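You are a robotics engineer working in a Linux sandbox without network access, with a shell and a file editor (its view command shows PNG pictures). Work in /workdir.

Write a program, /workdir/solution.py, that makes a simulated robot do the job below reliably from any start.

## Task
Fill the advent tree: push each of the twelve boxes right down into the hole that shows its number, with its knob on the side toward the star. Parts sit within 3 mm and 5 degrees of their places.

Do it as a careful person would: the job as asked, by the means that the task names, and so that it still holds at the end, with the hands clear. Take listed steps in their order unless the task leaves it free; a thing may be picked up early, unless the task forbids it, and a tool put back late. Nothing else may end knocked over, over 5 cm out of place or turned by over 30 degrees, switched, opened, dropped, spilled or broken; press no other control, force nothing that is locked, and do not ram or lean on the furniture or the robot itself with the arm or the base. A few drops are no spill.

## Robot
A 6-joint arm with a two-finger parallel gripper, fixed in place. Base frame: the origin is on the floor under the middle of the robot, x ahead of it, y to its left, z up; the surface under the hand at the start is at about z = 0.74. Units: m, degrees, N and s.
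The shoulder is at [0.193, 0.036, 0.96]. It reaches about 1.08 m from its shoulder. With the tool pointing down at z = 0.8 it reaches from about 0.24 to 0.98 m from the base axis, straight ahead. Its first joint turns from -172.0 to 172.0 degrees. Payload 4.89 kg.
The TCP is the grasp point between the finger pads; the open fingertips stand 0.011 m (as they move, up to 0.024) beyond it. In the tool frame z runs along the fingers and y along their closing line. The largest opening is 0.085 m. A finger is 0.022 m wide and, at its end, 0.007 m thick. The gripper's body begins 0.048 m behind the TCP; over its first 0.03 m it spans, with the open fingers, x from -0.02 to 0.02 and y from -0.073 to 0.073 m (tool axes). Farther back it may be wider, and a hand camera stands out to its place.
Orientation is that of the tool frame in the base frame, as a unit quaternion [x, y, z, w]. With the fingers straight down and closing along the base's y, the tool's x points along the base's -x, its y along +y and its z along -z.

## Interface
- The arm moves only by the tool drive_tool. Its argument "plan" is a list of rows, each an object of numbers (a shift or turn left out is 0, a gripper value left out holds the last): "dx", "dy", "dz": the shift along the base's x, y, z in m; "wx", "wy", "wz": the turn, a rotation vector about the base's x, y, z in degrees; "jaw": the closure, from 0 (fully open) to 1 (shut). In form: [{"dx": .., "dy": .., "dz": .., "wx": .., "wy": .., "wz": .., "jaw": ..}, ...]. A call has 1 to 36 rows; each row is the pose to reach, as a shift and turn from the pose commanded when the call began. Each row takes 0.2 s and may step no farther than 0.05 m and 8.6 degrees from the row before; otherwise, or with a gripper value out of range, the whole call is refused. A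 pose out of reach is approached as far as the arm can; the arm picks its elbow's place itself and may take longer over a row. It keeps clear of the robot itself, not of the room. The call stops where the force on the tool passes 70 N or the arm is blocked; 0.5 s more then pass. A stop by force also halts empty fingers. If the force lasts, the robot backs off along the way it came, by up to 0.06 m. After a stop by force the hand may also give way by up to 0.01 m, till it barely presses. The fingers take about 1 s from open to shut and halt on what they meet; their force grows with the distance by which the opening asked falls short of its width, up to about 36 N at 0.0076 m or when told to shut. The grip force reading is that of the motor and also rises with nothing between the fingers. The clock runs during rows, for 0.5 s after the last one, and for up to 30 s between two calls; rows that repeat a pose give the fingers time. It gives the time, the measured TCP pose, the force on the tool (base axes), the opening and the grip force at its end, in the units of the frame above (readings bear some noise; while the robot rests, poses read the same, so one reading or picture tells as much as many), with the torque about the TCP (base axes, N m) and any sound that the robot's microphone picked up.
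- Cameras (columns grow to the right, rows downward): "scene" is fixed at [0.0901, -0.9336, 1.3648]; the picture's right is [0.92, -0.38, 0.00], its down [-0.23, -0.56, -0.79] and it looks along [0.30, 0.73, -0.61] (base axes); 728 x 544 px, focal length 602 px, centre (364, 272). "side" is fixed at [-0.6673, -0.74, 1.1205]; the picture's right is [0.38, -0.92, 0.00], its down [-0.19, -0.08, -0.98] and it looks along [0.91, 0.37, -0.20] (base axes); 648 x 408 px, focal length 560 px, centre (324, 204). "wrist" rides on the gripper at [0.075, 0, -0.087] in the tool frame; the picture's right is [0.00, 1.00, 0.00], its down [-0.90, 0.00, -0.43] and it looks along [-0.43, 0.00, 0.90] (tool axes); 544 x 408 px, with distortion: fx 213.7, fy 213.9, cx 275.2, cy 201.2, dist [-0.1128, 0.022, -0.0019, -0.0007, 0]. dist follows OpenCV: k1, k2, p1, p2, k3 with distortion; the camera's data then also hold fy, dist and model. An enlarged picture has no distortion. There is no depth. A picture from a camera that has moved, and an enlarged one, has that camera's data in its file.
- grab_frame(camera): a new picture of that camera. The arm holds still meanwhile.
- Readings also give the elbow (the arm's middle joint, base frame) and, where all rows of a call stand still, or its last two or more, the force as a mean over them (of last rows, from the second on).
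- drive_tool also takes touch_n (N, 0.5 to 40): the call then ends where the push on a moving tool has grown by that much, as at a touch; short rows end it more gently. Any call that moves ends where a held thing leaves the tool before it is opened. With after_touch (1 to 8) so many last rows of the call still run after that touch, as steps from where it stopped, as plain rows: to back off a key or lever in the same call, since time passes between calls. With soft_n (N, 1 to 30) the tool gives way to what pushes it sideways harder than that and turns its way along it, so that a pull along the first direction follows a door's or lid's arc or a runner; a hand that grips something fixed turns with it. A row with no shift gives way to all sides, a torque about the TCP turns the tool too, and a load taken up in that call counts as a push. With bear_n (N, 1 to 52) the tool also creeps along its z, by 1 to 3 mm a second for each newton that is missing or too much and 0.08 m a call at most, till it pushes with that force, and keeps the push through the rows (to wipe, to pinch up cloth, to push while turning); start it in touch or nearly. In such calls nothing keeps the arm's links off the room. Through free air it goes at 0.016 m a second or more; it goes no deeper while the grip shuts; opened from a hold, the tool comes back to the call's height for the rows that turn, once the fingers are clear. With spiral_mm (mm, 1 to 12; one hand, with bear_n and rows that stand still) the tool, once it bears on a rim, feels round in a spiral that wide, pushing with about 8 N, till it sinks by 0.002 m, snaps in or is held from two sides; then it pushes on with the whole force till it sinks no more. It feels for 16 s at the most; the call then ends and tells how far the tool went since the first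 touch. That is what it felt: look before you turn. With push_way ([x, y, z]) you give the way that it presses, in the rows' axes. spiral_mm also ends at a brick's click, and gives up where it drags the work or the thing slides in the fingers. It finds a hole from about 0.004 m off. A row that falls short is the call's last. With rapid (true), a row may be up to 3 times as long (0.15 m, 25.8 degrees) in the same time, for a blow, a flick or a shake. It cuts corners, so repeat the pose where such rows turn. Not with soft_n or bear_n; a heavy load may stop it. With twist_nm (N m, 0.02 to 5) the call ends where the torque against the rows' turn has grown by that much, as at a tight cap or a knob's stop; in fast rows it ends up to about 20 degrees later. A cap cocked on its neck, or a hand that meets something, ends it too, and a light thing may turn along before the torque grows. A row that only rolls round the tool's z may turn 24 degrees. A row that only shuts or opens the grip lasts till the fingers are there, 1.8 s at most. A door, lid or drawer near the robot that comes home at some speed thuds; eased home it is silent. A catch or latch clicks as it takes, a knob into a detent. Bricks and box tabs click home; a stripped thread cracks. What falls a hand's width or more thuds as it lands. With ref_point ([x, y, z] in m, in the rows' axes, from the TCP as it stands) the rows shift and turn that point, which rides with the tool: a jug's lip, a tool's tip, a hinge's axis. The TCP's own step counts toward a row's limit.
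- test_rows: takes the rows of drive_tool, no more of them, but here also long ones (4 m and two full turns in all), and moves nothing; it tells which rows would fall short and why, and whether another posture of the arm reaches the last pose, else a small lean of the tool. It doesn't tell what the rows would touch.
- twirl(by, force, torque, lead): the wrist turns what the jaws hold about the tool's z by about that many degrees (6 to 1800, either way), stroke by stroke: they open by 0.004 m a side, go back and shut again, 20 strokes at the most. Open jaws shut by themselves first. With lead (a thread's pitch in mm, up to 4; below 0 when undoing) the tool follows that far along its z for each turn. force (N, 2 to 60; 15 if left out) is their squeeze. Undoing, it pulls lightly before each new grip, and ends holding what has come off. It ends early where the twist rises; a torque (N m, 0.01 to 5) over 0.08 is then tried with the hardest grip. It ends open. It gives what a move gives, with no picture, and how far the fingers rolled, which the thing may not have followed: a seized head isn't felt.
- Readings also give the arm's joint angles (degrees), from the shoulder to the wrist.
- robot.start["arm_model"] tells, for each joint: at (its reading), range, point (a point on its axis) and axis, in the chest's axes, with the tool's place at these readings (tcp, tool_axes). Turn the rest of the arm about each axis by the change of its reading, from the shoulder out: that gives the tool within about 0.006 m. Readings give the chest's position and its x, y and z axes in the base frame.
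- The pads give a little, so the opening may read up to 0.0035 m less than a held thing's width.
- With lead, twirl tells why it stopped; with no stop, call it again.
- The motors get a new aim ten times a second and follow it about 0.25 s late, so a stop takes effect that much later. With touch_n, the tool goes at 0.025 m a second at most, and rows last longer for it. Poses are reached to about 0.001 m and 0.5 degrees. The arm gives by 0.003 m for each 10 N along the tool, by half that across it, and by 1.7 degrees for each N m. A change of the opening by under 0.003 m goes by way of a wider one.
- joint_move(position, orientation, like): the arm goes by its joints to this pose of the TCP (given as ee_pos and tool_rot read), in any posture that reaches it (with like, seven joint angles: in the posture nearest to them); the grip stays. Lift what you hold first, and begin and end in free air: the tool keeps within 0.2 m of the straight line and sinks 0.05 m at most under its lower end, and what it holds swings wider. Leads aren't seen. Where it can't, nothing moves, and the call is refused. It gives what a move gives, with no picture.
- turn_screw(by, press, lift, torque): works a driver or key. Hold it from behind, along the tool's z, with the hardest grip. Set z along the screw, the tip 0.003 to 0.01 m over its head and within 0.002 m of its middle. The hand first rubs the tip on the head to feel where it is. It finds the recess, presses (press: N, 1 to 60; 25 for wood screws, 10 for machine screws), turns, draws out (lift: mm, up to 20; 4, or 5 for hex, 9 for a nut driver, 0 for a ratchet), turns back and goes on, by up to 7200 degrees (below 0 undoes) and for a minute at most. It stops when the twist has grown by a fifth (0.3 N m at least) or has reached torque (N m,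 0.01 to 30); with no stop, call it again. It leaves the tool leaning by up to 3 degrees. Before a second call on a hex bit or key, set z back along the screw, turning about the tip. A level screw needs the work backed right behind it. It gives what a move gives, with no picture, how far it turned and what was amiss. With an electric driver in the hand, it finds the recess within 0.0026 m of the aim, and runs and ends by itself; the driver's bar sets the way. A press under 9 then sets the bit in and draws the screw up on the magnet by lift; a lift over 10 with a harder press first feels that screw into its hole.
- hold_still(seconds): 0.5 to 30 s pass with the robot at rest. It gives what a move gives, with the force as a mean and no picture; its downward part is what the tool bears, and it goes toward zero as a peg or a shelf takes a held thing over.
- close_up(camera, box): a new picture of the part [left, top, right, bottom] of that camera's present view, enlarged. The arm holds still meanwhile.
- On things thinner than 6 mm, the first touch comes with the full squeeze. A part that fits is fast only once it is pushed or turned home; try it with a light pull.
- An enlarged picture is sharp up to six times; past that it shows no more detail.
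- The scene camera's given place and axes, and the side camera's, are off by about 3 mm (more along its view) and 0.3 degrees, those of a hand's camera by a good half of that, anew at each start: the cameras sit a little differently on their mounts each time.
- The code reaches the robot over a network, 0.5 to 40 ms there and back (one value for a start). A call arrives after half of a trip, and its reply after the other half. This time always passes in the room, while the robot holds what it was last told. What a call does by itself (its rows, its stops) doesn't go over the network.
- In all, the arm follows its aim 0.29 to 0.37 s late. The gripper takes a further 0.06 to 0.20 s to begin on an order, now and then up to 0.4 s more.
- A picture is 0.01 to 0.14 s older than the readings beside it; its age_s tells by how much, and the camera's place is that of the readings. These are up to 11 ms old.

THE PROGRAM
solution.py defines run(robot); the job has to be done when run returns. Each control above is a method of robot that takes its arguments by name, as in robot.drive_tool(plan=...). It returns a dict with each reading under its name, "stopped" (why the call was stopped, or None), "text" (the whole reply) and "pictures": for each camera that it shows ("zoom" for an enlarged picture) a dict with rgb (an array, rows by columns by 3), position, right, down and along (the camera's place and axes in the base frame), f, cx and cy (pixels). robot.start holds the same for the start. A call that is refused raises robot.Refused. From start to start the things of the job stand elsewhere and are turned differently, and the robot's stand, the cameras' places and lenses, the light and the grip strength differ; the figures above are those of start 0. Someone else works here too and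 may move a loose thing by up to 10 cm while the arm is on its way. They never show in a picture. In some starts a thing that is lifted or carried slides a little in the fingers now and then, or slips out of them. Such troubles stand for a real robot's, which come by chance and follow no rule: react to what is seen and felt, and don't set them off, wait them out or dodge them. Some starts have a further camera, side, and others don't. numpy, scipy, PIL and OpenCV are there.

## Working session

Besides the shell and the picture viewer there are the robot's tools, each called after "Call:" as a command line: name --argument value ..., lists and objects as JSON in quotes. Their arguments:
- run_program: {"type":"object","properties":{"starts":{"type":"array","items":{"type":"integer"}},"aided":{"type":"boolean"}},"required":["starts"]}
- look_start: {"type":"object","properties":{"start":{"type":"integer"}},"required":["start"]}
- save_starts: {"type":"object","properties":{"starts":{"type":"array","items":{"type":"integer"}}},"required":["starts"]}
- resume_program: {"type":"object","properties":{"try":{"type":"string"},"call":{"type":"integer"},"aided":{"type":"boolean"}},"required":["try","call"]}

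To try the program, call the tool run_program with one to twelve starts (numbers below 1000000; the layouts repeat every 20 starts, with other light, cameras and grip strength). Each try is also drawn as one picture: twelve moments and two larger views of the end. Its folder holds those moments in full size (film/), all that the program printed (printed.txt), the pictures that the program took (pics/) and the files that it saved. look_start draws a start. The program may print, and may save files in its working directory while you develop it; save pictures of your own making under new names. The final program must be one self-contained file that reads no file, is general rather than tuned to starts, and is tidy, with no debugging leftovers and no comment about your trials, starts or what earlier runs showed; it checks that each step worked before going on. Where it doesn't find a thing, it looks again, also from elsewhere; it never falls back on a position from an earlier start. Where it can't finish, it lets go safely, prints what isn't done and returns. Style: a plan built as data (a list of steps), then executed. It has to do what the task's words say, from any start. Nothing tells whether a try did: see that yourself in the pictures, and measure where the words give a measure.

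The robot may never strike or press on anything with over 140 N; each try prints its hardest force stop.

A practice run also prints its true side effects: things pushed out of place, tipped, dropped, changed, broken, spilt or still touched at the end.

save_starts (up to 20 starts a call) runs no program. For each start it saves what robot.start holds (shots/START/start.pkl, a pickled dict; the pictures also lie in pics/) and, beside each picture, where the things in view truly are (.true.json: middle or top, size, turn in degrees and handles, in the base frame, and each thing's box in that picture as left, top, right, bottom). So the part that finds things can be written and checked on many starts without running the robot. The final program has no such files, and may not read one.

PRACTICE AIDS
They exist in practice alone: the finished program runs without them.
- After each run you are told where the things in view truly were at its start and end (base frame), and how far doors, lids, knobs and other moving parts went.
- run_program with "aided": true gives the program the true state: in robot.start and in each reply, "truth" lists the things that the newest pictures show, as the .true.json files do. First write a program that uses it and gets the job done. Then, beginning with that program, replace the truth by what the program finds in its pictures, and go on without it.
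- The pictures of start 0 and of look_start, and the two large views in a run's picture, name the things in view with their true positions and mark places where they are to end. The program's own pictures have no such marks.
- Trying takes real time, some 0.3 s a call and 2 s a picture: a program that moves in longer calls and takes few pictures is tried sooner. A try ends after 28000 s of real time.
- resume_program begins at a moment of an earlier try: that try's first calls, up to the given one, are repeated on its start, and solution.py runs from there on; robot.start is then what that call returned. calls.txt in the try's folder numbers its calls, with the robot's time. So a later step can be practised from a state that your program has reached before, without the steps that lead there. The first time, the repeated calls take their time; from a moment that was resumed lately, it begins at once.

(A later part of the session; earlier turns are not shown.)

```bash
cd /workdir; ls runs/002_start0 runs/002_start0/pics runs/002_start0/film; head -c 4500 runs/002_start0/printed.txt; cat runs/002_start0/calls.txt | cut -c1-150
```

```text
runs/002_start0:
calls.txt
film
film.png
log.pkl
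pics
printed.txt
solution.py

runs/002_start0/film:
00_0s.png
01_0s.png
02_5s.png
03_5s.png
04_5s.png
05_5s.png
06_11s.png
07_11s.png
08_11s.png
09_11s.png
10_16s.png
11_16s.png

runs/002_start0/pics:
000_scene.json
000_scene.png
000_side.json
000_side.png
000_wrist.json
000_wrist.png
002_wrist.json
002_wrist.png
003_zoom.json
003_zoom.png
004_zoom.json
004_zoom.png
005_zoom.json
005_zoom.png
009_wrist.json
009_wrist.png
010_zoom.json
010_zoom.png
013_wrist.json
013_wrist.png
014_zoom.json
014_zoom.png
018_wrist.json
018_wrist.png
019_zoom.json
019_zoom.png
022_wrist.json
022_wrist.png
023_zoom.json
023_zoom.png
025_wrist.json
025_wrist.png
026_zoom.json
026_zoom.png
GO [ 0.55738251 -0.33738251  0.90418675] 1.793041467666626 ['stopped', 'text', 't', 'ee_pos', 'tool_rot', 'force', 'torque', 'finger_gap', 'grip_force', 'joint angles', 'elbow', "joints allow a turn about the tool's z of", 'chest position', 'chest axes', 'truth', 'pictures'] [] 
 t: 2.3
ee_pos: [0.557, -0.3361, 0.9051]
tool_rot: [0.373, 0.901, 0.081, -0.205]
force: [0.7, 0.0, -0.1]
torque: [0.01, 0.0, -0.02]
finger_gap: 0.0851
grip_force: 0.1
joint angles: [-46.6, 33.8, 0.0, 78.2, 86.5, 91.0, -1.3]
elbow: [0.2291, -0.1692, 1.3153]
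joints allow a turn about the tool's z of: [170.0, -170.0]
chest position: [-0.0001, 0.0001, 0.9598]
chest axes: [[1.0, 0.0001, 0.0], [-0.0001, 1.0, 0.0], [0.0, 0.0, 1.0]]
taken
1.117581844329834 1.85 times; it has an f, cx and cy of its own {'position': array([ 0.5354, -0.3148,  1.0164]), 'right': array([ 0.7068,  0.7074, -0.004 ]), 'down': array([ 7.074e-01, -7.068e-01, -5.000e-04]), 'along': array([-0.0032, -0.0025, -1.    ]), 'f': 395.9, 'cx': 278.3, 'cy': 202.0, 'age_s': 0.125, 'rgb': (410, 544, 3)}
0.9708783626556396 3.93 times; it has an f, cx and cy of its own {'position': array([ 0.5354, -0.3148,  1.0164]), 'right': array([ 0.7068,  0.7074, -0.0039]), 'down': array([ 7.074e-01, -7.068e-01, -4.000e-04]), 'along': array([-0.003 , -0.0024, -1.    ]), 'f': 838.9, 'cx': 284.7, 'cy': 205.1, 'age_s': 0.112, 'rgb': (410, 544, 3)}
0.7551171779632568 6.81 times; it has an f, cx and cy of its own {'position': array([ 0.5354, -0.3148,  1.0164]), 'right': array([ 0.7068,  0.7074, -0.0038]), 'down': array([ 7.074e-01, -7.068e-01, -4.000e-04]), 'along': array([-0.0029, -0.0024, -1.    ]), 'f': 1454.4, 'cx': 273.2, 'cy': 206.0, 'age_s': 0.122, 'rgb': (410, 544, 3)}
GO [ 0.55738251 -0.33738251  0.9       ] 1.0456244945526123 ['stopped', 'text', 't', 'ee_pos', 'tool_rot', 'force', 'torque', 'finger_gap', 'grip_force', 'joint angles', 'elbow', "joints allow a turn about the tool's z of", 'chest position', 'chest axes', 'truth', 'pictures'] [] 
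 t: 3.8
ee_pos: [0.5569, -0.3368, 0.8999]
tool_rot: [0.383, 0.924, 0.0, 0.0]
force: [-0.6, -0.2, -0.2]
torque: [0.0, -0.01, -0.02]
finger_gap: 0.0851
grip_force: 0.1
joint angles: [-47.0, 21.6, 0.0, 101.4, 123.0, 90.0, -2.1]
elbow: [0.1708, -0.1101, 1.3549]
joints allow a turn about the tool's z of: [170.0, -170.0]
chest position: [-0.0002, 0.0002, 0.9598]
chest axes: [[1.0, 0.0, 0.0001], [0.0, 1.0, -0.0001], [-0.0001, 0.0001, 1.0]]
GO [ 0.497 -0.51   0.85 ] 1.0283517837524414 ['stopped', 'text', 't', 'ee_pos', 'tool_rot', 'force', 'torque', 'finger_gap', 'grip_force', 'joint angles', 'elbow', "joints allow a turn about the tool's z of", 'chest position', 'chest axes', 'truth', 'pictures'] [] 
 t: 5.5
ee_pos: [0.4957, -0.508, 0.8508]
tool_rot: [0.383, 0.924, 0.001, -0.001]
force: [-0.3, 0.1, 1.0]
torque: [-0.01, -0.03, 0.02]
finger_gap: 0.0851
grip_force: 0.0
joint angles: [-61.0, 33.3, 0.0, 91.3, 124.5, 89.9, -16.0]
elbow: [0.1784, -0.1984, 1.313]
joints allow a turn about the tool's z of: [190.0, -160.0]
chest position: [-0.0001, 0.0, 0.9598]
chest axes: [[1.0, -0.0001, 0.0], [0.0001, 1.0, 0.0001], [0.0, -0.0001, 1.0]]
GO [ 0.497 -0.51   0.9  ] 0.7758045196533203 ['stopped', 'text', 't', 'ee_pos', 'tool_rot', 'force', 'torque', 'finger_gap', 'grip_force', 'joint angles', 'elbow', "joints allow a turn about the tool's z of", 'chest position', 'chest axes', 'truth', 'pictures'] [] 
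 t: 6.6
ee_pos: [0.4962, -0.5099, 0.9002]
tool_rot: [0.383, 0.924, -0.001, 0.0]
force: [-0.3, 0.2, -0.8]
torque: [-0.01, 0.04, -0.02]
finger_gap: 0.0851
grip_force: 0.1
joint angles: [-60.9, 29.9, 0.0, 88.4, 118.4, 90.0, -16.0]
elbow: [0.1712, -0.1832, 1.3286]
joints allow a turn about the tool's z of: [190.0, -160.0]
chest position: [-0.0001, 0.0001, 0.9598]
chest axes: [[1.0, 0.0, 0.0], [0.0, 1.0, 0.0], [0.0, 0.0, 1.0]]
GO [ 0.282 -0.51   0.85 ] 1.4697816371917725 ['stopped', 'text', 't', 'ee_pos', 'tool_rot', 'force', 'torque', 'finger_gap', 'grip_force', 'joint angles', 'elbow', "joints allow a turn about the tool's z of", 'chest position', 'chest axes', 'truth', 'pictures'] [] 
 t: 8.4
ee_pos: [0.2829, -0.5107, 0.8516]
tool_rot: [0.383, 0.924, -0.001, 0.002]
force: [0.6, 0.4, 0.4]
torque: [-0.01, 0.0, 0.0]
finger_gap: 0.0851
grip_force: 0.1
joint angles: [-80.4, 20.7, 0.0, 111.6, 132.5, 89.9, -35.4]
elbow: [0.0941, -0.1477, 1.3587]
joints allow a turn about the tool's z of: [210.0, -140.0]
chest position: [-0.0001, 0.0001, 0.9598]
chest axes: [[1.0, -0.0001, 0.0], [0.0001, 1.0, 1 2.3 s drive_tool
2 2.3 s grab_frame
3 2.3 s close_up
4 2.3 s close_up
5 2.3 s close_up
6 3.8 s drive_tool
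7 5.5 s drive_tool
8 5.5 s grab_frame
9 5.5 s close_up
10 6.6 s drive_tool
11 8.4 s drive_tool
12 8.4 s grab_frame
13 8.5 s close_up
14 9.5 s drive_tool
15 11.3 s drive_tool
16 11.4 s grab_frame
17 11.4 s close_up
18 12.5 s drive_tool
19 14.5 s drive_tool
20 14.5 s grab_frame
21 14.6 s close_up
22 16.3 s drive_tool
23 16.3 s grab_frame
24 16.3 s close_up
```

View /workdir/runs/002_start0/film.png

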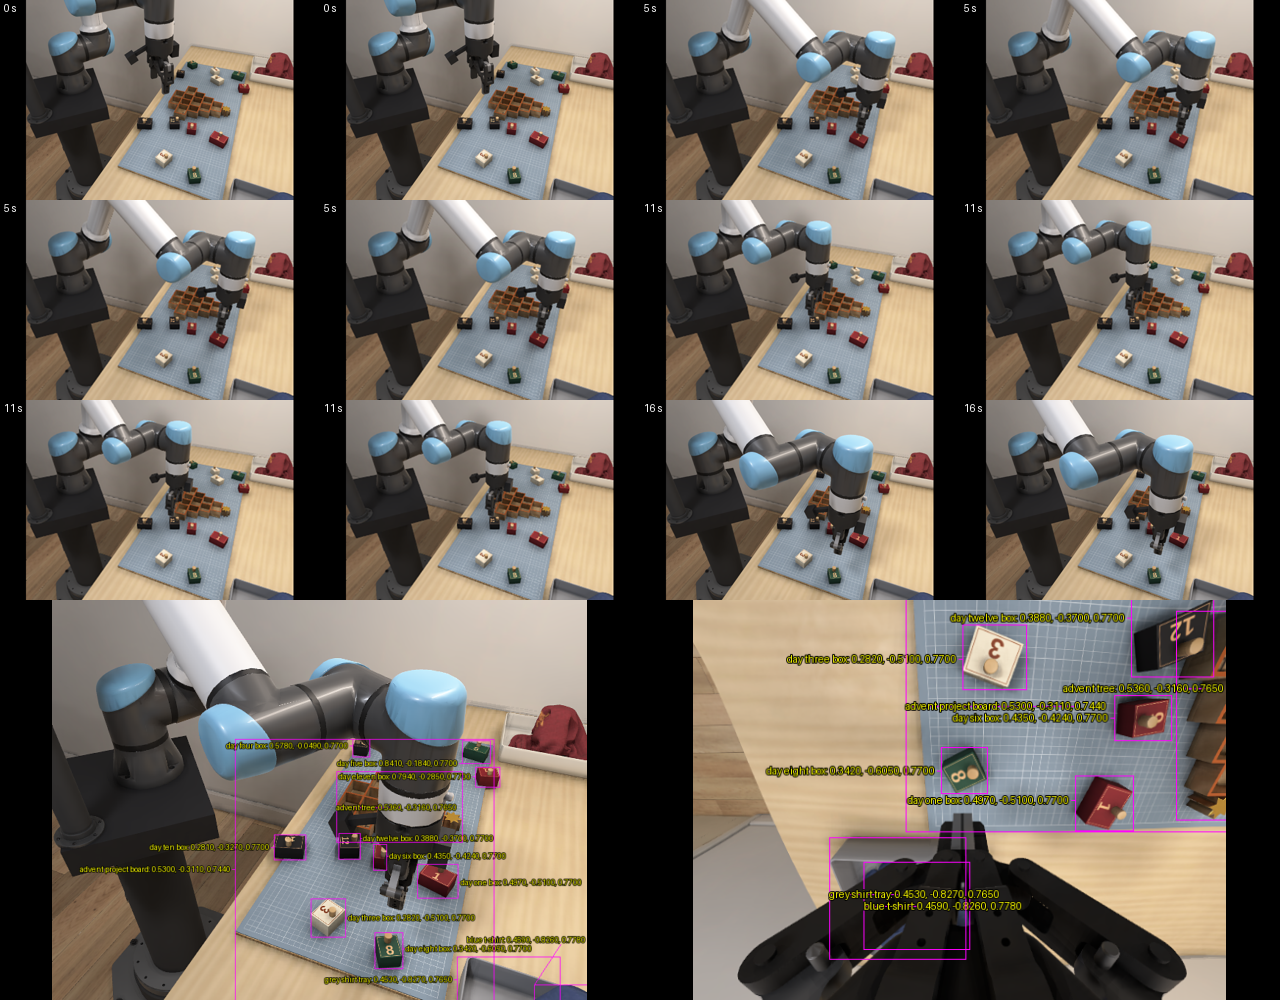

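```bash
cd /workdir; cat > dev/mont.py <<'EOF'
import sys, cv2, numpy as np
def mont(ims, cols, out, size=None):
    ims=[cv2.imread(i) if isinstance(i,str) else i for i in ims]
    if size: ims=[cv2.resize(i,size,interpolation=cv2.INTER_CUBIC) for i in ims]
    h=max(i.shape[0] for i in ims); w=max(i.shape[1] for i in ims)
    rows=(len(ims)+cols-1)//cols
    M=np.zeros((rows*h,cols*w,3),np.uint8)
    for k,i in enumerate(ims):
        if i.ndim==2: i=np.dstack([i]*3)
        M[k//cols*h:k//cols*h+i.shape[0],k%cols*w:k%cols*w+i.shape[1]]=i
    cv2.imwrite(out,M)
if __name__=='__main__':
    mont(sys.argv[3:], int(sys.argv[2]), sys.argv[1])
EOF
P=runs/002_start0/pics; python3 dev/mont.py m1.png 3 $P/002_wrist.png $P/003_zoom.png $P/004_zoom.png $P/005_zoom.png $P/009_wrist.png $P/010_zoom.png $P/014_zoom.png $P/019_zoom.png $P/023_zoom.png
```

```text
(no output)
```

View /workdir/m1.png

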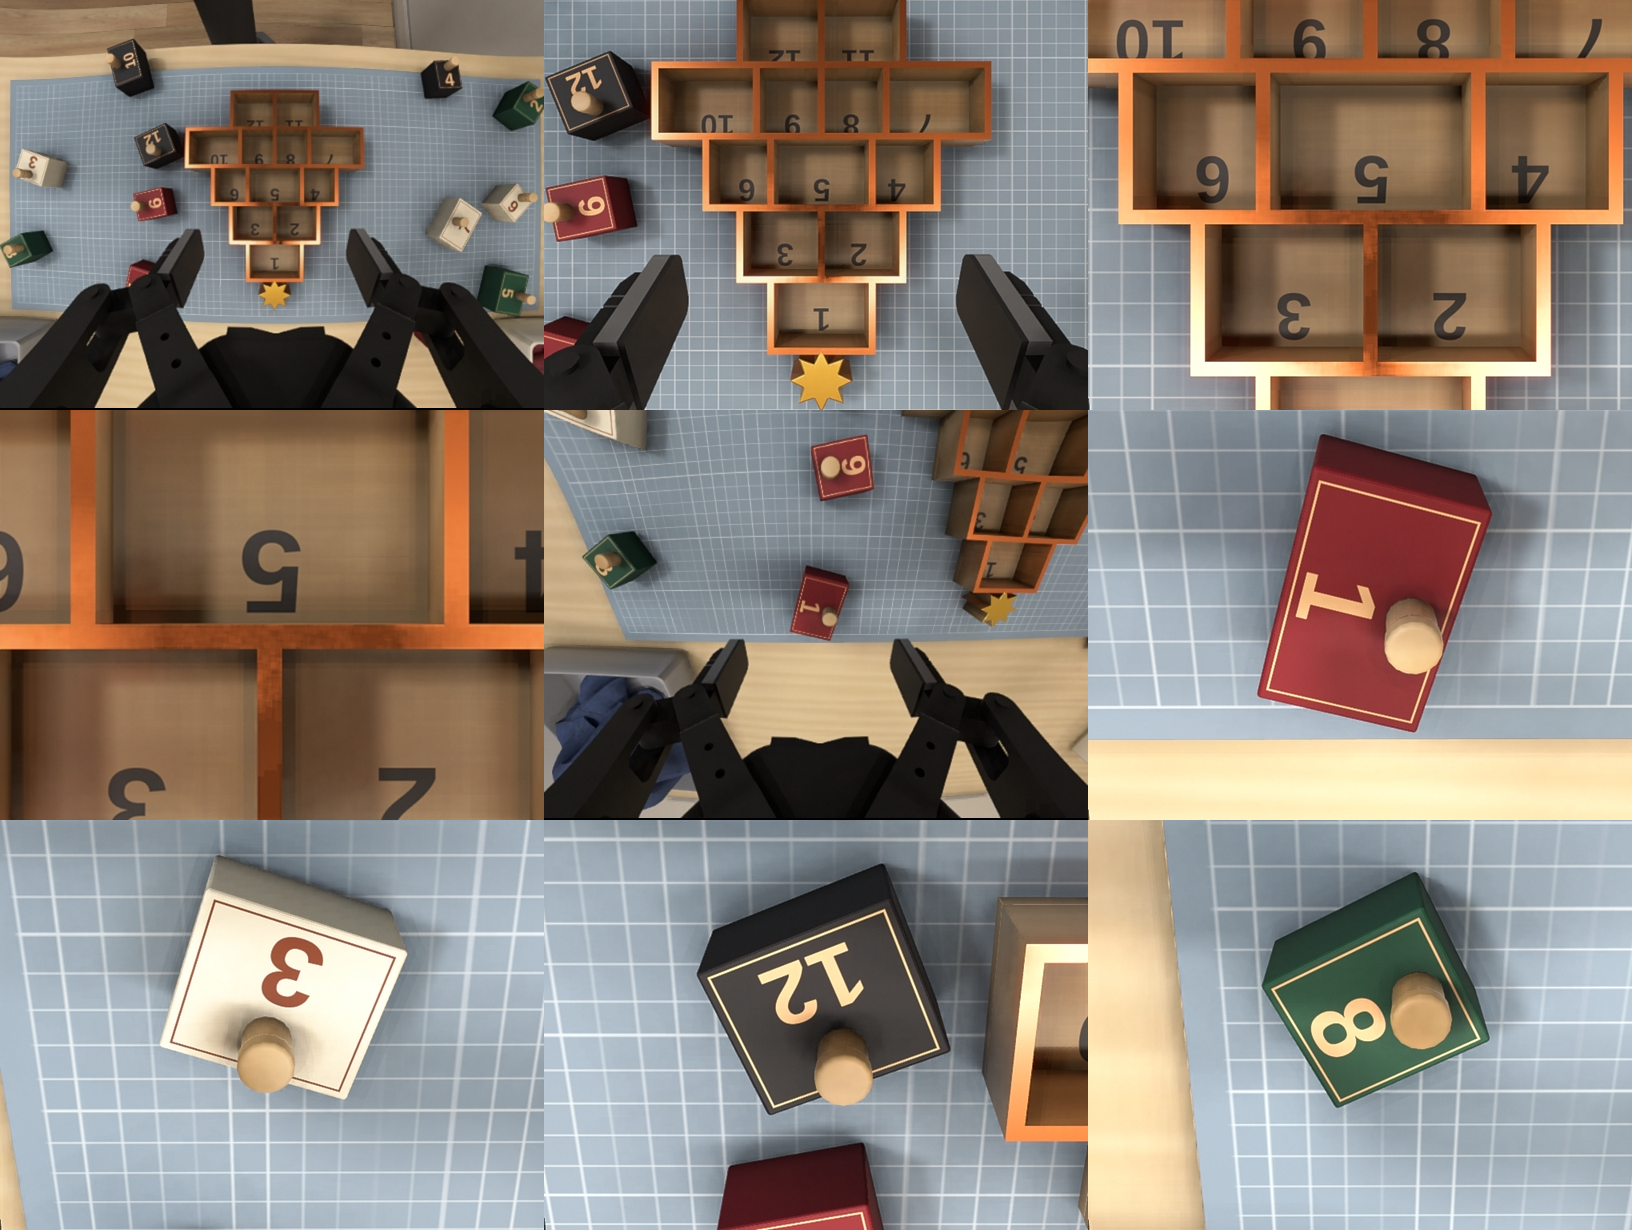

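```bash
cd /workdir; cat > dev/base.py <<'EOF'
import numpy as np, pickle, time
from scipy.spatial.transform import Rotation as Rot

def down(yaw, tilt=0.0):
    return Rot.from_euler('z', yaw, degrees=True) * Rot.from_quat([0,1,0,0]) * Rot.from_euler('y', tilt, degrees=True)
CAM = np.array([0.075,0,-0.087])
NAMES='one two three four five six seven eight nine ten eleven twelve'.split()
class Arm:
    def __init__(s, robot):
        s.r = robot; s.last = robot.start
        s.p = np.array(robot.start['ee_pos']); s.R = Rot.from_quat(robot.start['tool_rot'])
    def go(s, p, R=None, jaw=None, step=0.04, extra=0, quiet=False, **kw):
        p = np.array(p, float); R = s.R if R is None else R
        d = p - s.p; w = np.degrees((R * s.R.inv()).as_rotvec())
        n = int(max(1, np.ceil(np.linalg.norm(d)/step), np.ceil(np.linalg.norm(w)/8)))
        rows = []
        for i in list(range(1, n+1))+[n]*extra:
            a = i/n
            r = dict(zip(('dx','dy','dz','wx','wy','wz'), map(float, np.r_[d*a, w*a])))
            if jaw is not None: r['jaw'] = jaw
            rows.append(r)
        s.last = s.r.drive_tool(plan=rows, **kw)
        s.p, s.R = p, R
        if not quiet: s.rep('go')
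        return s.last
    def rep(s, tag, r=None):
        r = r or s.last
        e = (np.array(r['ee_pos'])-s.p)*1000
        a = np.degrees((Rot.from_quat(r['tool_rot'])*s.R.inv()).as_rotvec())
        print(tag, 't',r['t'], 'cmd',s.p.round(4), 'err', e.round(1), a.round(2), 'F', r['force'], r['torque'], 'gap', r['finger_gap'], r['grip_force'], r['stopped'] or '', r['text'][r['text'].find('chest axes'):].split('\n')[1:] )
    def zoom(s, X, half):
        R = Rot.from_quat(s.last['tool_rot']); p = np.array(s.last['ee_pos'])
        v = R.inv().apply(np.array(X)-p) - CAM
        q = np.array([v[1], -0.9026*v[0]-0.4305*v[2], -0.4305*v[0]+0.9026*v[2]])
        x,y = q[:2]/q[2]; r2=x*x+y*y; k=1-0.1128*r2+0.022*r2*r2
        u,v = 275+213.7*x*k, 201+213.9*y*k
        h = 213.7*half/q[2]
        return s.r.close_up(camera='wrist', box=[int(u-h*4/3),int(v-h),int(u+h*4/3),int(v+h)])
EOF
cat dev/base.py > solution.py; cat >> solution.py <<'EOF'

def run(robot):
    a = Arm(robot)
    T = {t['name']: t for t in robot.start['truth']}
    log = []
    tr = T['advent tree']
    c = np.array(tr['centre']); c[2]=0.781
    yaw = tr['yaw'] + 90
    cur=0
    for dy,tilt,h in [(0,25.5,0.3),(0,25.5,0.2),(0,0,0.22),(80,0,0.22),(160,0,0.22),(80,20,0.25),(0,10,0.25),(-80,0,0.22),(-160,0,0.22),(-80,20,0.25),(0,0,0.16)]:
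        R = down(yaw+dy, tilt)
        ax = R.apply([-0.4305,0,0.9026])
        p = c - ax*h - R.apply(CAM)
        a.go(p, R)
        a.rep('hold', robot.hold_still(seconds=1))
        a.last=robot.hold_still(seconds=1); a.rep('hold')
        r = a.zoom(c, 0.11); log.append(('tree',r))
        r = a.zoom(c, 0.06); log.append(('tree',r))
    for n in range(12):
        b = T['day %s box' % NAMES[n]]
        c = np.array(b['centre']); c[2]=0.777
        a.go([a.p[0],a.p[1],0.88], down(yaw), quiet=True)
        for dy,tilt,h in [(0,25.5,0.19),(70,0,0.17),(-70,0,0.17)]:
            R = down(yaw+dy, tilt)
            ax = R.apply([-0.4305,0,0.9026])
            p = c - ax*h - R.apply(CAM)
            a.go(p, R, extra=3)
            log.append((n+1,a.zoom(c,0.036)))
    a.go([0.5,-0.3,0.88], down(yaw))
    for k in range(5):
        e = np.array([0.5,-0.3,0.88])-a.last['ee_pos']
        a.go(a.p+e, extra=1); print('  res', (np.array([0.5,-0.3,0.88])-a.last['ee_pos'])*1000)
    for d in [0.0002]*5+[-0.0002]*8:
        a.go(a.p+[d,0,0], extra=1)
    a.go(a.p-[0,0,0.01], step=0.002)
    a.go(a.p-[0,0,0.01], step=0.002)
    a.go(a.p+[0,0,0.01], step=0.002)
    for j in (0.2,0.4,0.6,0.7,0.8,0.87,1.0):
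        a.go(a.p, jaw=j, extra=1)
        log.append(('jaw',robot.close_up(camera='wrist', box=[175,170,375,320])))
    pickle.dump(log, open('log.pkl','wb'))
EOF
```

```text
(no output)
```

Call:
run_program --starts '[0]' --aided true

```text
start 0: the program ran to its end; ended at 270 s after 175 calls; force stops 0; side effects: none; picture: runs/003_start0/film.png
truly, at the start (base frame, m): day one box middle [0.497, -0.51, 0.77], turned -60.0 degrees; day two box middle [0.684, 0.012, 0.77], turned 102.0 degrees; day three box middle [0.282, -0.51, 0.77], turned -154.0 degrees; day four box middle [0.578, -0.049, 0.77], turned 51.0 degrees; day five box middle [0.841, -0.184, 0.77], turned -56.0 degrees; day six box middle [0.435, -0.424, 0.77], turned 147.0 degrees; day seven box middle [0.72, -0.175, 0.77], turned 104.0 degrees; day eight box middle [0.342, -0.605, 0.77], turned -18.0 degrees; day nine box middle [0.759, -0.098, 0.77], turned -1.0 degrees; day ten box middle [0.281, -0.327, 0.77], turned 152.0 degrees; day eleven box middle [0.794, -0.285, 0.77], turned 151.0 degrees; day twelve box middle [0.388, -0.37, 0.77], turned -113.0 degrees; advent tree middle [0.536, -0.316, 0.765], turned -135.0 degrees; advent project board middle [0.53, -0.311, 0.744], turned -135.0 degrees
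truly, at the end (base frame, m): day one box middle [0.497, -0.51, 0.77], turned -60.0 degrees; day two box middle [0.684, 0.012, 0.77], turned 102.0 degrees; day three box middle [0.282, -0.51, 0.77], turned -154.0 degrees; day four box middle [0.578, -0.049, 0.77], turned 51.0 degrees; day five box middle [0.841, -0.184, 0.77], turned -56.0 degrees; day six box middle [0.435, -0.424, 0.77], turned 147.0 degrees; day seven box middle [0.72, -0.175, 0.77], turned 104.0 degrees; day eight box middle [0.342, -0.605, 0.77], turned -18.0 degrees; day nine box middle [0.759, -0.098, 0.77], turned -1.0 degrees; day ten box middle [0.281, -0.327, 0.77], turned 152.0 degrees; day eleven box middle [0.794, -0.285, 0.77], turned 151.0 degrees; day twelve box middle [0.388, -0.37, 0.77], turned -113.0 degrees; advent tree middle [0.536, -0.316, 0.765], turned -135.0 degrees; advent project board middle [0.53, -0.311, 0.744], turned -135.0 degrees
8] [-0.65 -0.97 -0.18] F [-1.0, -0.3, -0.5] [0.03, -0.01, 0.01] gap 0.0851 0.0  []
go t 248.6 cmd [ 0.5107 -0.3068  0.8781] err [-10.4   7.    1.8] [-0.65 -0.97 -0.18] F [-0.3, 0.2, 0.4] [0.03, -0.02, 0.02] gap 0.0851 0.1  []
go t 249.7 cmd [ 0.5105 -0.3068  0.8781] err [-10.2   7.    1.8] [-0.65 -0.97 -0.18] F [-0.2, -0.7, 0.6] [0.01, 0.04, 0.0] gap 0.0851 0.1  []
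go t 250.8 cmd [ 0.5103 -0.3068  0.8781] err [-10.    7.    1.8] [-0.65 -0.97 -0.18] F [0.1, -0.7, 0.3] [-0.01, -0.02, -0.04] gap 0.0851 0.0  []
go t 251.8 cmd [ 0.5101 -0.3068  0.8781] err [-9.8  7.   1.8] [-0.65 -0.97 -0.18] F [0.4, 0.5, 0.7] [0.0, 0.01, 0.05] gap 0.0851 0.2  []
go t 252.9 cmd [ 0.5099 -0.3068  0.8781] err [-10.4   7.1   1.8] [-0.65 -0.97 -0.18] F [0.4, 0.2, -0.4] [0.03, -0.01, 0.0] gap 0.0851 0.0  []
go t 254.0 cmd [ 0.5097 -0.3068  0.8781] err [-10.2   7.2   1.8] [-0.65 -0.97 -0.18] F [0.1, -0.1, -1.1] [-0.02, 0.0, -0.02] gap 0.0851 0.1  []
go t 255.1 cmd [ 0.5095 -0.3068  0.8781] err [-10.    7.2   1.8] [-0.65 -0.97 -0.18] F [0.7, -1.1, 0.0] [-0.01, 0.07, 0.0] gap 0.0851 0.0  []
go t 256.9 cmd [ 0.5095 -0.3068  0.8681] err [-9.8  7.2  1.6] [-0.65 -0.97 -0.18] F [0.4, -0.1, 0.2] [0.01, 0.03, -0.01] gap 0.0851 0.0  []
go t 258.8 cmd [ 0.5095 -0.3068  0.8581] err [-9.9  7.4  2.5] [-0.65 -0.97 -0.18] F [-0.3, 0.0, 0.1] [-0.01, 0.01, -0.03] gap 0.0851 0.0  []
go t 260.7 cmd [ 0.5095 -0.3068  0.8681] err [-10.1   6.3   1.4] [-0.65 -0.97 -0.18] F [-0.2, -0.3, 0.3] [0.0, 0.0, -0.03] gap 0.0851 0.3  []
go t 262.1 cmd [ 0.5095 -0.3068  0.8681] err [-10.1   6.3   1.4] [-0.65 -0.97 -0.18] F [0.7, 0.5, -0.7] [0.0, 0.01, 0.04] gap 0.0684 0.1  []
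go t 263.6 cmd [ 0.5095 -0.3068  0.8681] err [-10.1   6.3   1.4] [-0.65 -0.97 -0.18] F [-0.5, -0.1, -0.5] [0.01, -0.02, 0.0] gap 0.051 0.0  []
go t 264.9 cmd [ 0.5095 -0.3068  0.8681] err [-10.1   6.3   1.4] [-0.65 -0.97 -0.18] F [0.1, -0.7, -0.2] [-0.02, 0.0, 0.0] gap 0.0345 0.1  []
go t 266.2 cmd [ 0.5095 -0.3068  0.8681] err [-10.1   6.3   1.4] [-0.65 -0.97 -0.18] F [-0.8, 0.5, -0.6] [-0.01, -0.03, -0.02] gap 0.025 0.0  []
go t 267.5 cmd [ 0.5095 -0.3068  0.8681] err [-10.1   6.3   1.4] [-0.65 -0.97 -0.18] F [0.7, -0.5, -0.1] [-0.02, 0.01, -0.04] gap 0.0172 0.1  []
go t 268.8 cmd [ 0.5095 -0.3068  0.8681] err [-10.1   6.3   1.4] [-0.65 -0.97 -0.18] F [-0.5, 0.6, -0.1] [0.01, 0.0, -0.01] gap 0.0111 0.0  []
go t 270.3 cmd [ 0.5095 -0.3068  0.8681] err [-10.1   6.3   1.4] [-0.65 -0.97 -0.18] F [0.4, 0.3, 0.7] [-0.01, 0.0, -0.03] gap 0.0 26.2  []
```

```bash
cd /workdir; sed -e 's/F \[.*gap/gap/' runs/003_start0/printed.txt | cut -c1-140
```

```text
go t 2.1 cmd [ 0.5574 -0.3374  0.9702] err [0.2 1.5 1.5] [-0.02  0.14 -0.06] gap 0.0851 0.1  []
hold t 3.6 cmd [ 0.5574 -0.3374  0.9702] err [-0.2  1.1  1.3] [ 0.1  -0.15 -0.13] gap 0.0851 0.1  []
hold t 5.1 cmd [ 0.5574 -0.3374  0.9702] err [-0.2  1.1  1.3] [ 0.1  -0.15 -0.13] gap 0.0851 0.2  []
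go t 6.4 cmd [ 0.5574 -0.3374  0.8702] err [-1.3  0.1 -0.6] [ 0.29  0.01 -0.13] gap 0.0851 0.1  []
hold t 7.9 cmd [ 0.5574 -0.3374  0.8702] err [-1.4  0.1 -0.2] [ 0.1  -0.15 -0.13] gap 0.0851 0.0  []
hold t 9.4 cmd [ 0.5574 -0.3374  0.8702] err [-1.3  0.1 -0.2] [ 0.1  -0.15 -0.13] gap 0.0851 0.1  []
go t 11.0 cmd [ 0.5221 -0.3021  0.8926] err [-1.4  1.1  0.6] [ 0.15  0.06 -0.18] gap 0.0851 0.1  []
hold t 12.6 cmd [ 0.5221 -0.3021  0.8926] err [-1.1  1.1  0.5] [ 0.21 -0.09 -0.18] gap 0.0851 0.1  []
hold t 14.1 cmd [ 0.5221 -0.3021  0.8926] err [-1.1  1.1  0.5] [ 0.21 -0.09 -0.18] gap 0.0851 0.2  []
go t 17.0 cmd [ 0.5199 -0.3273  0.8926] err [ 0.2 -0.1 -0.3] [ 0.14 -0.07  0.17] gap 0.0851 0.1  []
hold t 18.5 cmd [ 0.5199 -0.3273  0.8926] err [ 0.3 -0.1 -0.3] [ 0.14 -0.07  0.02] gap 0.0851 0.1  []
hold t 20.0 cmd [ 0.5199 -0.3273  0.8926] err [ 0.3 -0.1 -0.3] [ 0.14 -0.07  0.02] gap 0.0851 0.0  []
go t 22.9 cmd [ 0.5443 -0.3339  0.8926] err [ 0.6 -0.8 -1. ] [-0.04  0.16  0.  ] gap 0.0851 0.0  []
hold t 24.4 cmd [ 0.5443 -0.3339  0.8926] err [ 0.6 -0.8 -1. ] [-0.1   0.06 -0.25] gap 0.0851 0.0  []
hold t 25.9 cmd [ 0.5443 -0.3339  0.8926] err [ 0.6 -0.8 -1. ] [-0.1   0.06 -0.25] gap 0.0851 0.0  []
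go t 28.9 cmd [ 0.5497 -0.3064  0.9224] err [0.8 0.2 0.3] [ 0.02 -0.3   0.13] gap 0.0851 0.1  []
hold t 30.4 cmd [ 0.5497 -0.3064  0.9224] err [0.7 0.1 0.2] [ 0.15 -0.26  0.22] gap 0.0851 0.1  []
hold t 31.9 cmd [ 0.5497 -0.3064  0.9224] err [0.7 0.1 0.2] [ 0.15 -0.26  0.22] gap 0.0851 0.1  []
go t 34.8 cmd [ 0.5303 -0.3103  0.9232] err [0.1 0.5 0.2] [ 0.05 -0.08  0.  ] gap 0.0851 0.1  []
hold t 36.3 cmd [ 0.5303 -0.3103  0.9232] err [0.2 0.5 0.2] [ 0.15 -0.13  0.03] gap 0.0851 0.1  []
hold t 37.8 cmd [ 0.5303 -0.3103  0.9232] err [0.2 0.5 0.2] [ 0.15 -0.13  0.03] gap 0.0851 0.1  []
go t 40.7 cmd [ 0.5473 -0.2999  0.8926] err [-0.3  0.1  0. ] [0.1  0.05 0.18] gap 0.0851 0.1  []
hold t 42.2 cmd [ 0.5473 -0.2999  0.8926] err [-0.3 -0.1  0.4] [0.1  0.05 0.03] gap 0.0851 0.0  []
hold t 43.7 cmd [ 0.5473 -0.2999  0.8926] err [-0.3 -0.1  0.3] [0.1  0.05 0.03] gap 0.0851 0.1  []
go t 46.5 cmd [ 0.5539 -0.3243  0.8926] err [-0.7  0.6 -0.1] [0.02 0.11 0.04] gap 0.0851 0.1  []
hold t 48.0 cmd [ 0.5539 -0.3243  0.8926] err [-0.7  0.6  0. ] [0.02 0.11 0.04] gap 0.0851 0.1  []
hold t 49.5 cmd [ 0.5539 -0.3243  0.8926] err [-0.7  0.6  0. ] [0.02 0.11 0.04] gap 0.0851 0.0  []
go t 52.4 cmd [ 0.5264 -0.3297  0.9224] err [-0.2 -0.7 -0. ] [-0.28 -0.01 -0.03] gap 0.0851 0.1  []
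hold t 53.9 cmd [ 0.5264 -0.3297  0.9224] err [-0.1 -0.8 -0.1] [-0.26  0.   -0.13] gap 0.0851 0.1  []
hold t 55.4 cmd [ 0.5264 -0.3297  0.9224] err [-0.1 -0.8 -0.1] [-0.26  0.   -0.13] gap 0.0851 0.2  []
go t 58.3 cmd [ 0.5403 -0.3203  0.8384] err [0.5 0.3 0.5] [-0.04 -0.11 -0.18] gap 0.0851 0.0  []
hold t 59.8 cmd [ 0.5403 -0.3203  0.8384] err [0.5 0.2 0.5] [-0.04 -0.11 -0.28] gap 0.0851 0.1  []
hold t 61.3 cmd [ 0.5403 -0.3203  0.8384] err [0.5 0.2 0.5] [-0.04 -0.11 -0.28] gap 0.0851 0.2  []
go t 64.9 cmd [ 0.5184 -0.5314  0.8562] err [-1.8  0.4 -1.2] [-0.1   0.18  0.07] gap 0.0851 0.1  []
go t 68.2 cmd [ 0.4986 -0.5092  0.8434] err [-0.1  0.8  0.8] [-0.14  0.09 -0.04] gap 0.0851 0.0  []
go t 73.1 cmd [ 0.4962 -0.5116  0.8434] err [ 0.2 -0.1  0.1] [-0.06  0.1  -0.  ] gap 0.0851 0.0  []
go t 79.7 cmd [ 0.7054 -0.0094  0.8562] err [-0.5  0.7 -0.5] [-0.07 -0.11  0.17] gap 0.0851 0.0  []
go t 82.9 cmd [0.6856 0.0128 0.8434] err [-0.2  0.8  0.3] [-0.09 -0.14 -0.04] gap 0.0851 0.1  []
go t 87.8 cmd [0.6832 0.0104 0.8434] err [ 1.1 -0.1  0.4] [-0.03  0.25  0.09] gap 0.0851 0.0  []
go t 95.0 cmd [ 0.3034 -0.5314  0.8562] err [ 0.8 -0.3  0.1] [ 0.07  0.13 -0.23] gap 0.0851 0.1  []
go t 98.3 cmd [ 0.2836 -0.5092  0.8434] err [ 0.3 -0.3 -0.2] [0.09 0.14 0.07] gap 0.0851 0.0  []
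go t 103.2 cmd [ 0.2812 -0.5116  0.8434] err [1.  0.2 0.6] [ 0.06 -0.1   0.09] gap 0.0851 0.0  []
go t 109.7 cmd [ 0.5994 -0.0704  0.8562] err [2.9 0.6 0.3] [-0.12  0.19 -0.04] gap 0.0851 0.0  []
go t 113.0 cmd [ 0.5796 -0.0482  0.8434] err [ 0.7  0.  -0.1] [-0.25  0.06 -0.18] gap 0.0851 0.1  []
go t 117.9 cmd [ 0.5772 -0.0506  0.8434] err [1.2 0.2 1. ] [0.   0.   0.25] gap 0.0851 0.0  []
go t 123.2 cmd [ 0.8624 -0.2054  0.8562] err [-11.5   5.7   2.1] [-0.89 -0.73 -0.12] gap 0.0851 0.1  []
go t 126.5 cmd [ 0.8426 -0.1832  0.8434] err [-10.6   7.2   1.8] [ 0.58 -1.04 -0.04] gap 0.0851 0.0  []
go t 131.4 cmd [ 0.8402 -0.1856  0.8434] err [-11.4   6.9   0.9] [-1.07  0.4  -0.07] gap 0.0851 0.1  []
go t 137.6 cmd [ 0.4564 -0.4454  0.8562] err [-12.5   6.    0.5] [-0.67 -0.85 -0.03] gap 0.0851 0.2  []
go t 140.9 cmd [ 0.4366 -0.4232  0.8434] err [-11.1   6.2   2.2] [ 0.31 -0.87 -0.29] gap 0.0851 0.1  []
go t 145.7 cmd [ 0.4342 -0.4256  0.8434] err [-11.4   6.3   1. ] [-0.88  0.53  0.25] gap 0.0851 0.0  []
go t 151.5 cmd [ 0.7414 -0.1964  0.8562] err [-11.4   7.9   0.4] [-0.85 -0.78  0.12] gap 0.0851 0.0  []
go t 154.8 cmd [ 0.7216 -0.1742  0.8434] err [-11.6   6.9   1.3] [ 0.53 -0.82 -0.04] gap 0.0851 0.1  []
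go t 159.7 cmd [ 0.7192 -0.1766  0.8434] err [-10.9   7.1   1.4] [-0.91  0.37 -0.  ] gap 0.0851 0.2  []
go t 166.4 cmd [ 0.3634 -0.6264  0.8562] err [-11.1   5.    2.6] [-0.88 -1.   -0.12] gap 0.0851 0.0  []
go t 169.8 cmd [ 0.3436 -0.6042  0.8434] err [-11.2   6.9   2.2] [ 0.42 -0.85 -0.04] gap 0.0851 0.0  []
go t 174.6 cmd [ 0.3412 -0.6066  0.8434] err [-10.5   7.3   1.5] [-0.82  0.43 -0.16] gap 0.0851 0.2  []
go t 181.8 cmd [ 0.7804 -0.1194  0.8562] err [-8.9  6.5  2. ] [-0.76 -0.84  0.14] gap 0.0851 0.1  []
go t 185.1 cmd [ 0.7606 -0.0972  0.8434] err [-10.2   6.    1.1] [ 0.45 -0.96  0.07] gap 0.0851 0.0  []
go t 190.0 cmd [ 0.7582 -0.0996  0.8434] err [-10.8   7.6   1.5] [-0.91  0.37  0.09] gap 0.0851 0.0  []
go t 196.3 cmd [ 0.3024 -0.3484  0.8562] err [-10.8   7.4   3.1] [-0.88 -1.   -0.12] gap 0.0851 0.1  []
go t 199.6 cmd [ 0.2826 -0.3262  0.8434] err [-10.    6.8   1.5] [ 0.58 -1.04 -0.15] gap 0.0851 0.1  []
go t 204.5 cmd [ 0.2802 -0.3286  0.8434] err [-9.9  7.1  1.6] [-1.23  0.44 -0.  ] gap 0.0851 0.1  []
go t 211.1 cmd [ 0.8154 -0.3064  0.8562] err [-12.5   9.8  -0.7] [-0.77 -0.66 -0.24] gap 0.0851 0.0  []
go t 214.4 cmd [ 0.7956 -0.2842  0.8434] err [-9.8  6.7  1.4] [ 0.53 -0.82 -0.04] gap 0.0851 0.2  []
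go t 219.3 cmd [ 0.7932 -0.2866  0.8434] err [-10.2   7.1   1.6] [-0.91  0.37 -0.  ] gap 0.0851 0.1  []
go t 225.1 cmd [ 0.4094 -0.3914  0.8562] err [-7.9  5.9  1.5] [-0.52 -0.79 -0.04] gap 0.0851 0.1  []
go t 228.4 cmd [ 0.3896 -0.3692  0.8434] err [-10.1   6.7   1.5] [ 0.2  -0.9   0.07] gap 0.0851 0.0  []
go t 233.3 cmd [ 0.3872 -0.3716  0.8434] err [-10.2   7.2   2.3] [-0.98  0.47  0.09] gap 0.0851 0.0  []
go t 235.8 cmd [ 0.5  -0.3   0.88] err [-10.7   6.7   2.8] [-0.54 -1.01 -0.03] gap 0.0851 0.1  []
go t 236.8 cmd [ 0.5107 -0.3067  0.8772] err [-10.6   5.8   1.7] [-0.65 -0.97 -0.18] gap 0.0851 0.1  []
  res [-0.1  0.9  1.1]
go t 237.9 cmd [ 0.5106 -0.3058  0.8783] err [-11.1   6.6   1.4] [-0.65 -0.97 -0.18] gap 0.0851 0.1  []
  res [ 0.5 -0.8  0.3]
go t 239.0 cmd [ 0.5111 -0.3066  0.8786] err [-10.6   6.6   2.1] [-0.65 -0.97 -0.18] gap 0.0851 0.2  []
  res [-0.5  0.  -0.7]
go t 240.1 cmd [ 0.5106 -0.3066  0.8779] err [-10.1   6.8   1.9] [-0.65 -0.97 -0.18] gap 0.0851 0.1  []
  res [-0.5 -0.2  0.2]
go t 241.1 cmd [ 0.5101 -0.3068  0.8781] err [-9.6  7.   1.8] [-0.65 -0.97 -0.18] gap 0.0851 0.0  []
  res [-0.5 -0.2  0.1]
go t 242.2 cmd [ 0.5103 -0.3068  0.8781] err [-9.8  7.   1.8] [-0.65 -0.97 -0.18] gap 0.0851 0.1  []
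go t 243.3 cmd [ 0.5105 -0.3068  0.8781] err [-10.    7.    1.8] [-0.65 -0.97 -0.18] gap 0.0851 0.1  []
go t 244.3 cmd [ 0.5107 -0.3068  0.8781] err [-9.9  7.9  1.8] [-0.65 -0.97 -0.18] gap 0.0851 0.2  []
go t 245.4 cmd [ 0.5109 -0.3068  0.8781] err [-10.1   7.8   1.8] [-0.65 -0.97 -0.18] gap 0.0851 0.0  []
go t 246.5 cmd [ 0.5111 -0.3068  0.8781] err [-10.3   7.8   1.8] [-0.65 -0.97 -0.18] gap 0.0851 0.1  []
go t 247.6 cmd [ 0.5109 -0.3068  0.8781] err [-10.6   7.    1.8] [-0.65 -0.97 -0.18] gap 0.0851 0.0  []
go t 248.6 cmd [ 0.5107 -0.3068  0.8781] err [-10.4   7.    1.8] [-0.65 -0.97 -0.18] gap 0.0851 0.1  []
go t 249.7 cmd [ 0.5105 -0.3068  0.8781] err [-10.2   7.    1.8] [-0.65 -0.97 -0.18] gap 0.0851 0.1  []
go t 250.8 cmd [ 0.5103 -0.3068  0.8781] err [-10.    7.    1.8] [-0.65 -0.97 -0.18] gap 0.0851 0.0  []
go t 251.8 cmd [ 0.5101 -0.3068  0.8781] err [-9.8  7.   1.8] [-0.65 -0.97 -0.18] gap 0.0851 0.2  []
go t 252.9 cmd [ 0.5099 -0.3068  0.8781] err [-10.4   7.1   1.8] [-0.65 -0.97 -0.18] gap 0.0851 0.0  []
go t 254.0 cmd [ 0.5097 -0.3068  0.8781] err [-10.2   7.2   1.8] [-0.65 -0.97 -0.18] gap 0.0851 0.1  []
go t 255.1 cmd [ 0.5095 -0.3068  0.8781] err [-10.    7.2   1.8] [-0.65 -0.97 -0.18] gap 0.0851 0.0  []
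go t 256.9 cmd [ 0.5095 -0.3068  0.8681] err [-9.8  7.2  1.6] [-0.65 -0.97 -0.18] gap 0.0851 0.0  []
go t 258.8 cmd [ 0.5095 -0.3068  0.8581] err [-9.9  7.4  2.5] [-0.65 -0.97 -0.18] gap 0.0851 0.0  []
go t 260.7 cmd [ 0.5095 -0.3068  0.8681] err [-10.1   6.3   1.4] [-0.65 -0.97 -0.18] gap 0.0851 0.3  []
go t 262.1 cmd [ 0.5095 -0.3068  0.8681] err [-10.1   6.3   1.4] [-0.65 -0.97 -0.18] gap 0.0684 0.1  []
go t 263.6 cmd [ 0.5095 -0.3068  0.8681] err [-10.1   6.3   1.4] [-0.65 -0.97 -0.18] gap 0.051 0.0  []
go t 264.9 cmd [ 0.5095 -0.3068  0.8681] err [-10.1   6.3   1.4] [-0.65 -0.97 -0.18] gap 0.0345 0.1  []
go t 266.2 cmd [ 0.5095 -0.3068  0.8681] err [-10.1   6.3   1.4] [-0.65 -0.97 -0.18] gap 0.025 0.0  []
go t 267.5 cmd [ 0.5095 -0.3068  0.8681] err [-10.1   6.3   1.4] [-0.65 -0.97 -0.18] gap 0.0172 0.1  []
go t 268.8 cmd [ 0.5095 -0.3068  0.8681] err [-10.1   6.3   1.4] [-0.65 -0.97 -0.18] gap 0.0111 0.0  []
go t 270.3 cmd [ 0.5095 -0.3068  0.8681] err [-10.1   6.3   1.4] [-0.65 -0.97 -0.18] gap 0.0 26.2  []
```

```bash
cd /workdir; cat > dev/geo.py <<'EOF'
import numpy as np, cv2, pickle, sys
from scipy.spatial.transform import Rotation as Rot
from scipy.optimize import least_squares
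from scipy import ndimage as ndi
sys.path.insert(0,'/workdir/dev')
from mont import mont
def H(R,t):
    M=np.eye(4); M[:3,:3]=R; M[:3,3]=t; return M
def ex(v): return H(Rot.from_rotvec(v[3:6]).as_matrix(), v[:3])
def lg(M): return np.r_[M[:3,3], Rot.from_matrix(M[:3,:3]).as_rotvec()]
def ap(M,X): return X@M[:3,:3].T+M[:3,3]
inv=np.linalg.inv
def campose(p):
    R=np.array([p['right'],p['down'],p['along']]).T
    u,s,vt=np.linalg.svd(R)
    return H(u@vt,p['position'])
def proj(p,Xc):
    return Xc[...,:2]/Xc[...,2:]*p['f']+[p['cx'],p['cy']]
def flat(x,y,z,yaw): return H(Rot.from_euler('z',yaw,degrees=True).as_matrix(),[x,y,z])
def rect(p,M,w,h,res):
    xs=np.arange(-w,w+res/2,res); ys=np.arange(h,-h-res/2,-res)
    X=np.stack(np.broadcast_arrays(xs[None],ys[:,None],0.0),-1)
    uv=proj(p,ap(M,X)).astype(np.float32)
    return cv2.remap(p['rgb'],uv[...,0],uv[...,1],cv2.INTER_CUBIC)
ROWS=[[56],[44,44],[34,56,34],[56,34,34,56],[44,44]]
def holes(c=1.0,w=4.0,cy=None):
    cy=c if cy is None else cy
    out=[]
    for r,row in enumerate(ROWS):
        x=-(sum(row)+len(row)*c+(len(row)-1)*w)/2
        for b in row:
            out.append((x+(b+c)/2,(2-r)*(38+cy+w),b+c,38+cy)); x+=b+c+w
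    return np.array(out)/1000
def tree_edges(c=1.0,w=4.0,cy=None):
    P=[];N=[]
    for x,y,a,b in holes(c,w,cy):
        for s in (-1,1):
            for t in np.linspace(-0.4,0.4,9):
                P.append((x+t*a,y+s*b/2,0));N.append((0,s,0))
                P.append((x+s*a/2,y+t*b,0));N.append((s,0,0))
    Hs=holes(c,w,cy)
    for y in np.unique(Hs[:,1])[::-1]:
        r=Hs[Hs[:,1]==y]; xm=(r[:,0]+r[:,2]/2).max()+w/1000
        for s in (-1,1):
            for t in np.linspace(-0.4,0.4,9):
                P.append((s*xm,y+t*r[0,3],0));N.append((s,0,0))
    return np.array(P),np.array(N,float)
def find_edges(p,M,P,N,rng,sig=0.8):
    img=cv2.GaussianBlur(p['rgb'].astype(np.float32),(0,0),sig)
    uv=proj(p,ap(M,P)); T=np.cross(N,[0,0,1.0])
    tv=proj(p,ap(M,P+T*1e-3))-uv; tv/=np.linalg.norm(tv,axis=1,keepdims=True)
    n=tv[:,::-1]*[1,-1]
    s=np.arange(-rng,rng+0.01,0.25)
    prof=0
    for k in (-3,-1.5,0,1.5,3):
        q=(uv[:,None]+n[:,None]*s[None,:,None]+tv[:,None]*k).astype(np.float32)
        prof=prof+np.stack([ndi.map_coordinates(img[...,c],[q[...,1],q[...,0]],order=1,cval=np.nan) for c in range(3)],-1)/5
    g=np.linalg.norm(ndi.gaussian_filter1d(prof,2,axis=1,order=1,mode='nearest'),axis=2)*4
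    ok=np.isfinite(g).all(1); g=np.nan_to_num(g)
    i=g.argmax(1); ok&=(i>0)&(i<len(s)-1); i=i.clip(1,len(s)-2); r=np.arange(len(P))
    a,b,c=g[r,i-1],g[r,i],g[r,i+1]
    d=s[i]+0.25*0.5*(a-c)/(a-2*b+c-1e-9)
    ok&=b>4
    return uv+n*d[:,None],n,ok,b
def fit(p,M,P,N,rngs):
    for rng in rngs:
        q,n,ok,g=find_edges(p,M,P,N,rng)
        f=lambda v:((proj(p,ap(M@ex(v),P[ok]))-q[ok])*n[ok]).sum(1)
        r=least_squares(f,np.zeros(6),loss='cauchy',f_scale=max(0.3,rng/8),x_scale=[1e-3]*3+[1e-2]*3)
        M=M@ex(r.x)
    return M,q,n,ok,r.fun
EOF
cat > dev/a1.py <<'EOF'
from geo import *
log=pickle.load(open('/workdir/runs/003_start0/log.pkl','rb'))
Wt=flat(0.536,-0.316,0.781,-135)@flat(0,-0.0175,0,0)
P,N=tree_edges()
obs=[];ims=[]
for tag,r in log:
    if tag!='tree': continue
    p=r['pictures']['zoom']; C=campose(p)
    M=inv(C)@Wt
    k=p['f']/np.linalg.norm(M[:3,3])/1000
    M,q,n,ok,res=fit(p,M,P,N,[3*k,2*k,1.5*k,k,2.5,2.5])
    W=C@M
    print('%.2f px/mm'%k,ok.sum(),'med %.2f'%np.median(abs(res)),(W[:3,3]*1000).round(2),Rot.from_matrix(W[:3,:3]).as_euler('xyz',degrees=True).round(2))
    obs.append((p,M,q,n,ok,r))
    ims.append(rect(p,M,0.11,0.13,0.0004)[...,::-1])
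mont(ims[:8:2]+ims[12:16:2],3,'/workdir/m1.png')
pickle.dump(obs,open('/workdir/dev/tobs.pkl','wb'))
def f(v):
    P,N=tree_edges(v[0],v[1],v[2]); out=[]
    for i,(p,M,q,n,ok,r) in enumerate(obs):
        out.append(((proj(p,ap(M@ex(v[3+6*i:9+6*i]/1000),P[ok]))-q[ok])*n[ok]).sum(1))
    return np.concatenate(out)
r=least_squares(f,np.r_[1,4,1,np.zeros(6*len(obs))],loss='cauchy',f_scale=0.3)
print(r.x[:3],np.median(abs(r.fun)))
EOF
cd dev; python3 a1.py
```

```text
1.77 px/mm 492 med 0.14 [ 520.87 -303.07  778.46] [-1.2000e-01 -2.3000e-01 -1.3499e+02]
3.36 px/mm 291 med 0.14 [ 520.97 -303.06  778.46] [ 3.0000e-02 -1.7000e-01 -1.3499e+02]
1.67 px/mm 504 med 0.15 [ 521.2  -303.29  778.7 ] [-3.0000e-02 -8.0000e-02 -1.3499e+02]
3.26 px/mm 299 med 0.18 [ 521.35 -303.28  778.78] [ 2.00e-02 -1.50e-01 -1.35e+02]
1.75 px/mm 480 med 0.16 [ 522.19 -304.    778.17] [-9.0000e-02 -1.5000e-01 -1.3509e+02]
3.43 px/mm 308 med 0.20 [ 522.27 -304.    778.21] [-6.0000e-02 -1.4000e-01 -1.3509e+02]
1.71 px/mm 495 med 0.11 [ 522.96 -305.07  777.78] [ 1.9000e-01  2.0000e-02 -1.3509e+02]
3.33 px/mm 330 med 0.12 [ 522.93 -304.92  777.8 ] [ 2.200e-01  7.000e-02 -1.351e+02]
1.65 px/mm 518 med 0.11 [ 523.62 -304.22  777.94] [ 4.0000e-02  2.4000e-01 -1.3509e+02]
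3.21 px/mm 355 med 0.11 [ 523.48 -304.32  778.1 ] [ 4.0000e-02  2.6000e-01 -1.3507e+02]
1.73 px/mm 441 med 0.15 [ 524.86 -302.59  778.17] [ 1.3000e-01 -1.0000e-02 -1.3497e+02]
3.32 px/mm 230 med 0.14 [ 524.76 -302.47  778.28] [ 2.6000e-01  1.3000e-01 -1.3499e+02]
1.76 px/mm 480 med 0.18 [ 521.53 -303.7   778.11] [-8.0000e-02 -1.3000e-01 -1.3506e+02]
3.37 px/mm 299 med 0.18 [ 521.67 -303.66  778.19] [-2.0000e-02 -1.8000e-01 -1.3505e+02]
1.72 px/mm 497 med 0.17 [ 522.66 -303.16  777.48] [-2.4000e-01 -3.0000e-02 -1.3506e+02]
3.33 px/mm 338 med 0.16 [ 522.73 -303.26  777.59] [-2.2000e-01 -2.0000e-02 -1.3506e+02]
1.65 px/mm 519 med 0.13 [ 523.95 -303.68  777.88] [-4.0000e-02  2.7000e-01 -1.3508e+02]
3.19 px/mm 354 med 0.12 [ 523.85 -303.81  778.01] [-5.0000e-02  2.5000e-01 -1.3506e+02]
1.73 px/mm 514 med 0.17 [ 523.37 -302.41  778.2 ] [-2.6000e-01  5.0000e-02 -1.3501e+02]
3.32 px/mm 320 med 0.19 [ 523.34 -302.54  778.25] [-7.0000e-02  0.0000e+00 -1.3498e+02]
1.67 px/mm 474 med 0.19 [ 522.12 -304.08  778.  ] [  -0.14   -0.14 -135.09]
3.38 px/mm 323 med 0.15 [ 522.27 -304.03  778.13] [-8.0000e-02 -1.7000e-01 -1.3508e+02]
[0.80739347 4.1051565  0.82155603] 0.09314486400317176
```

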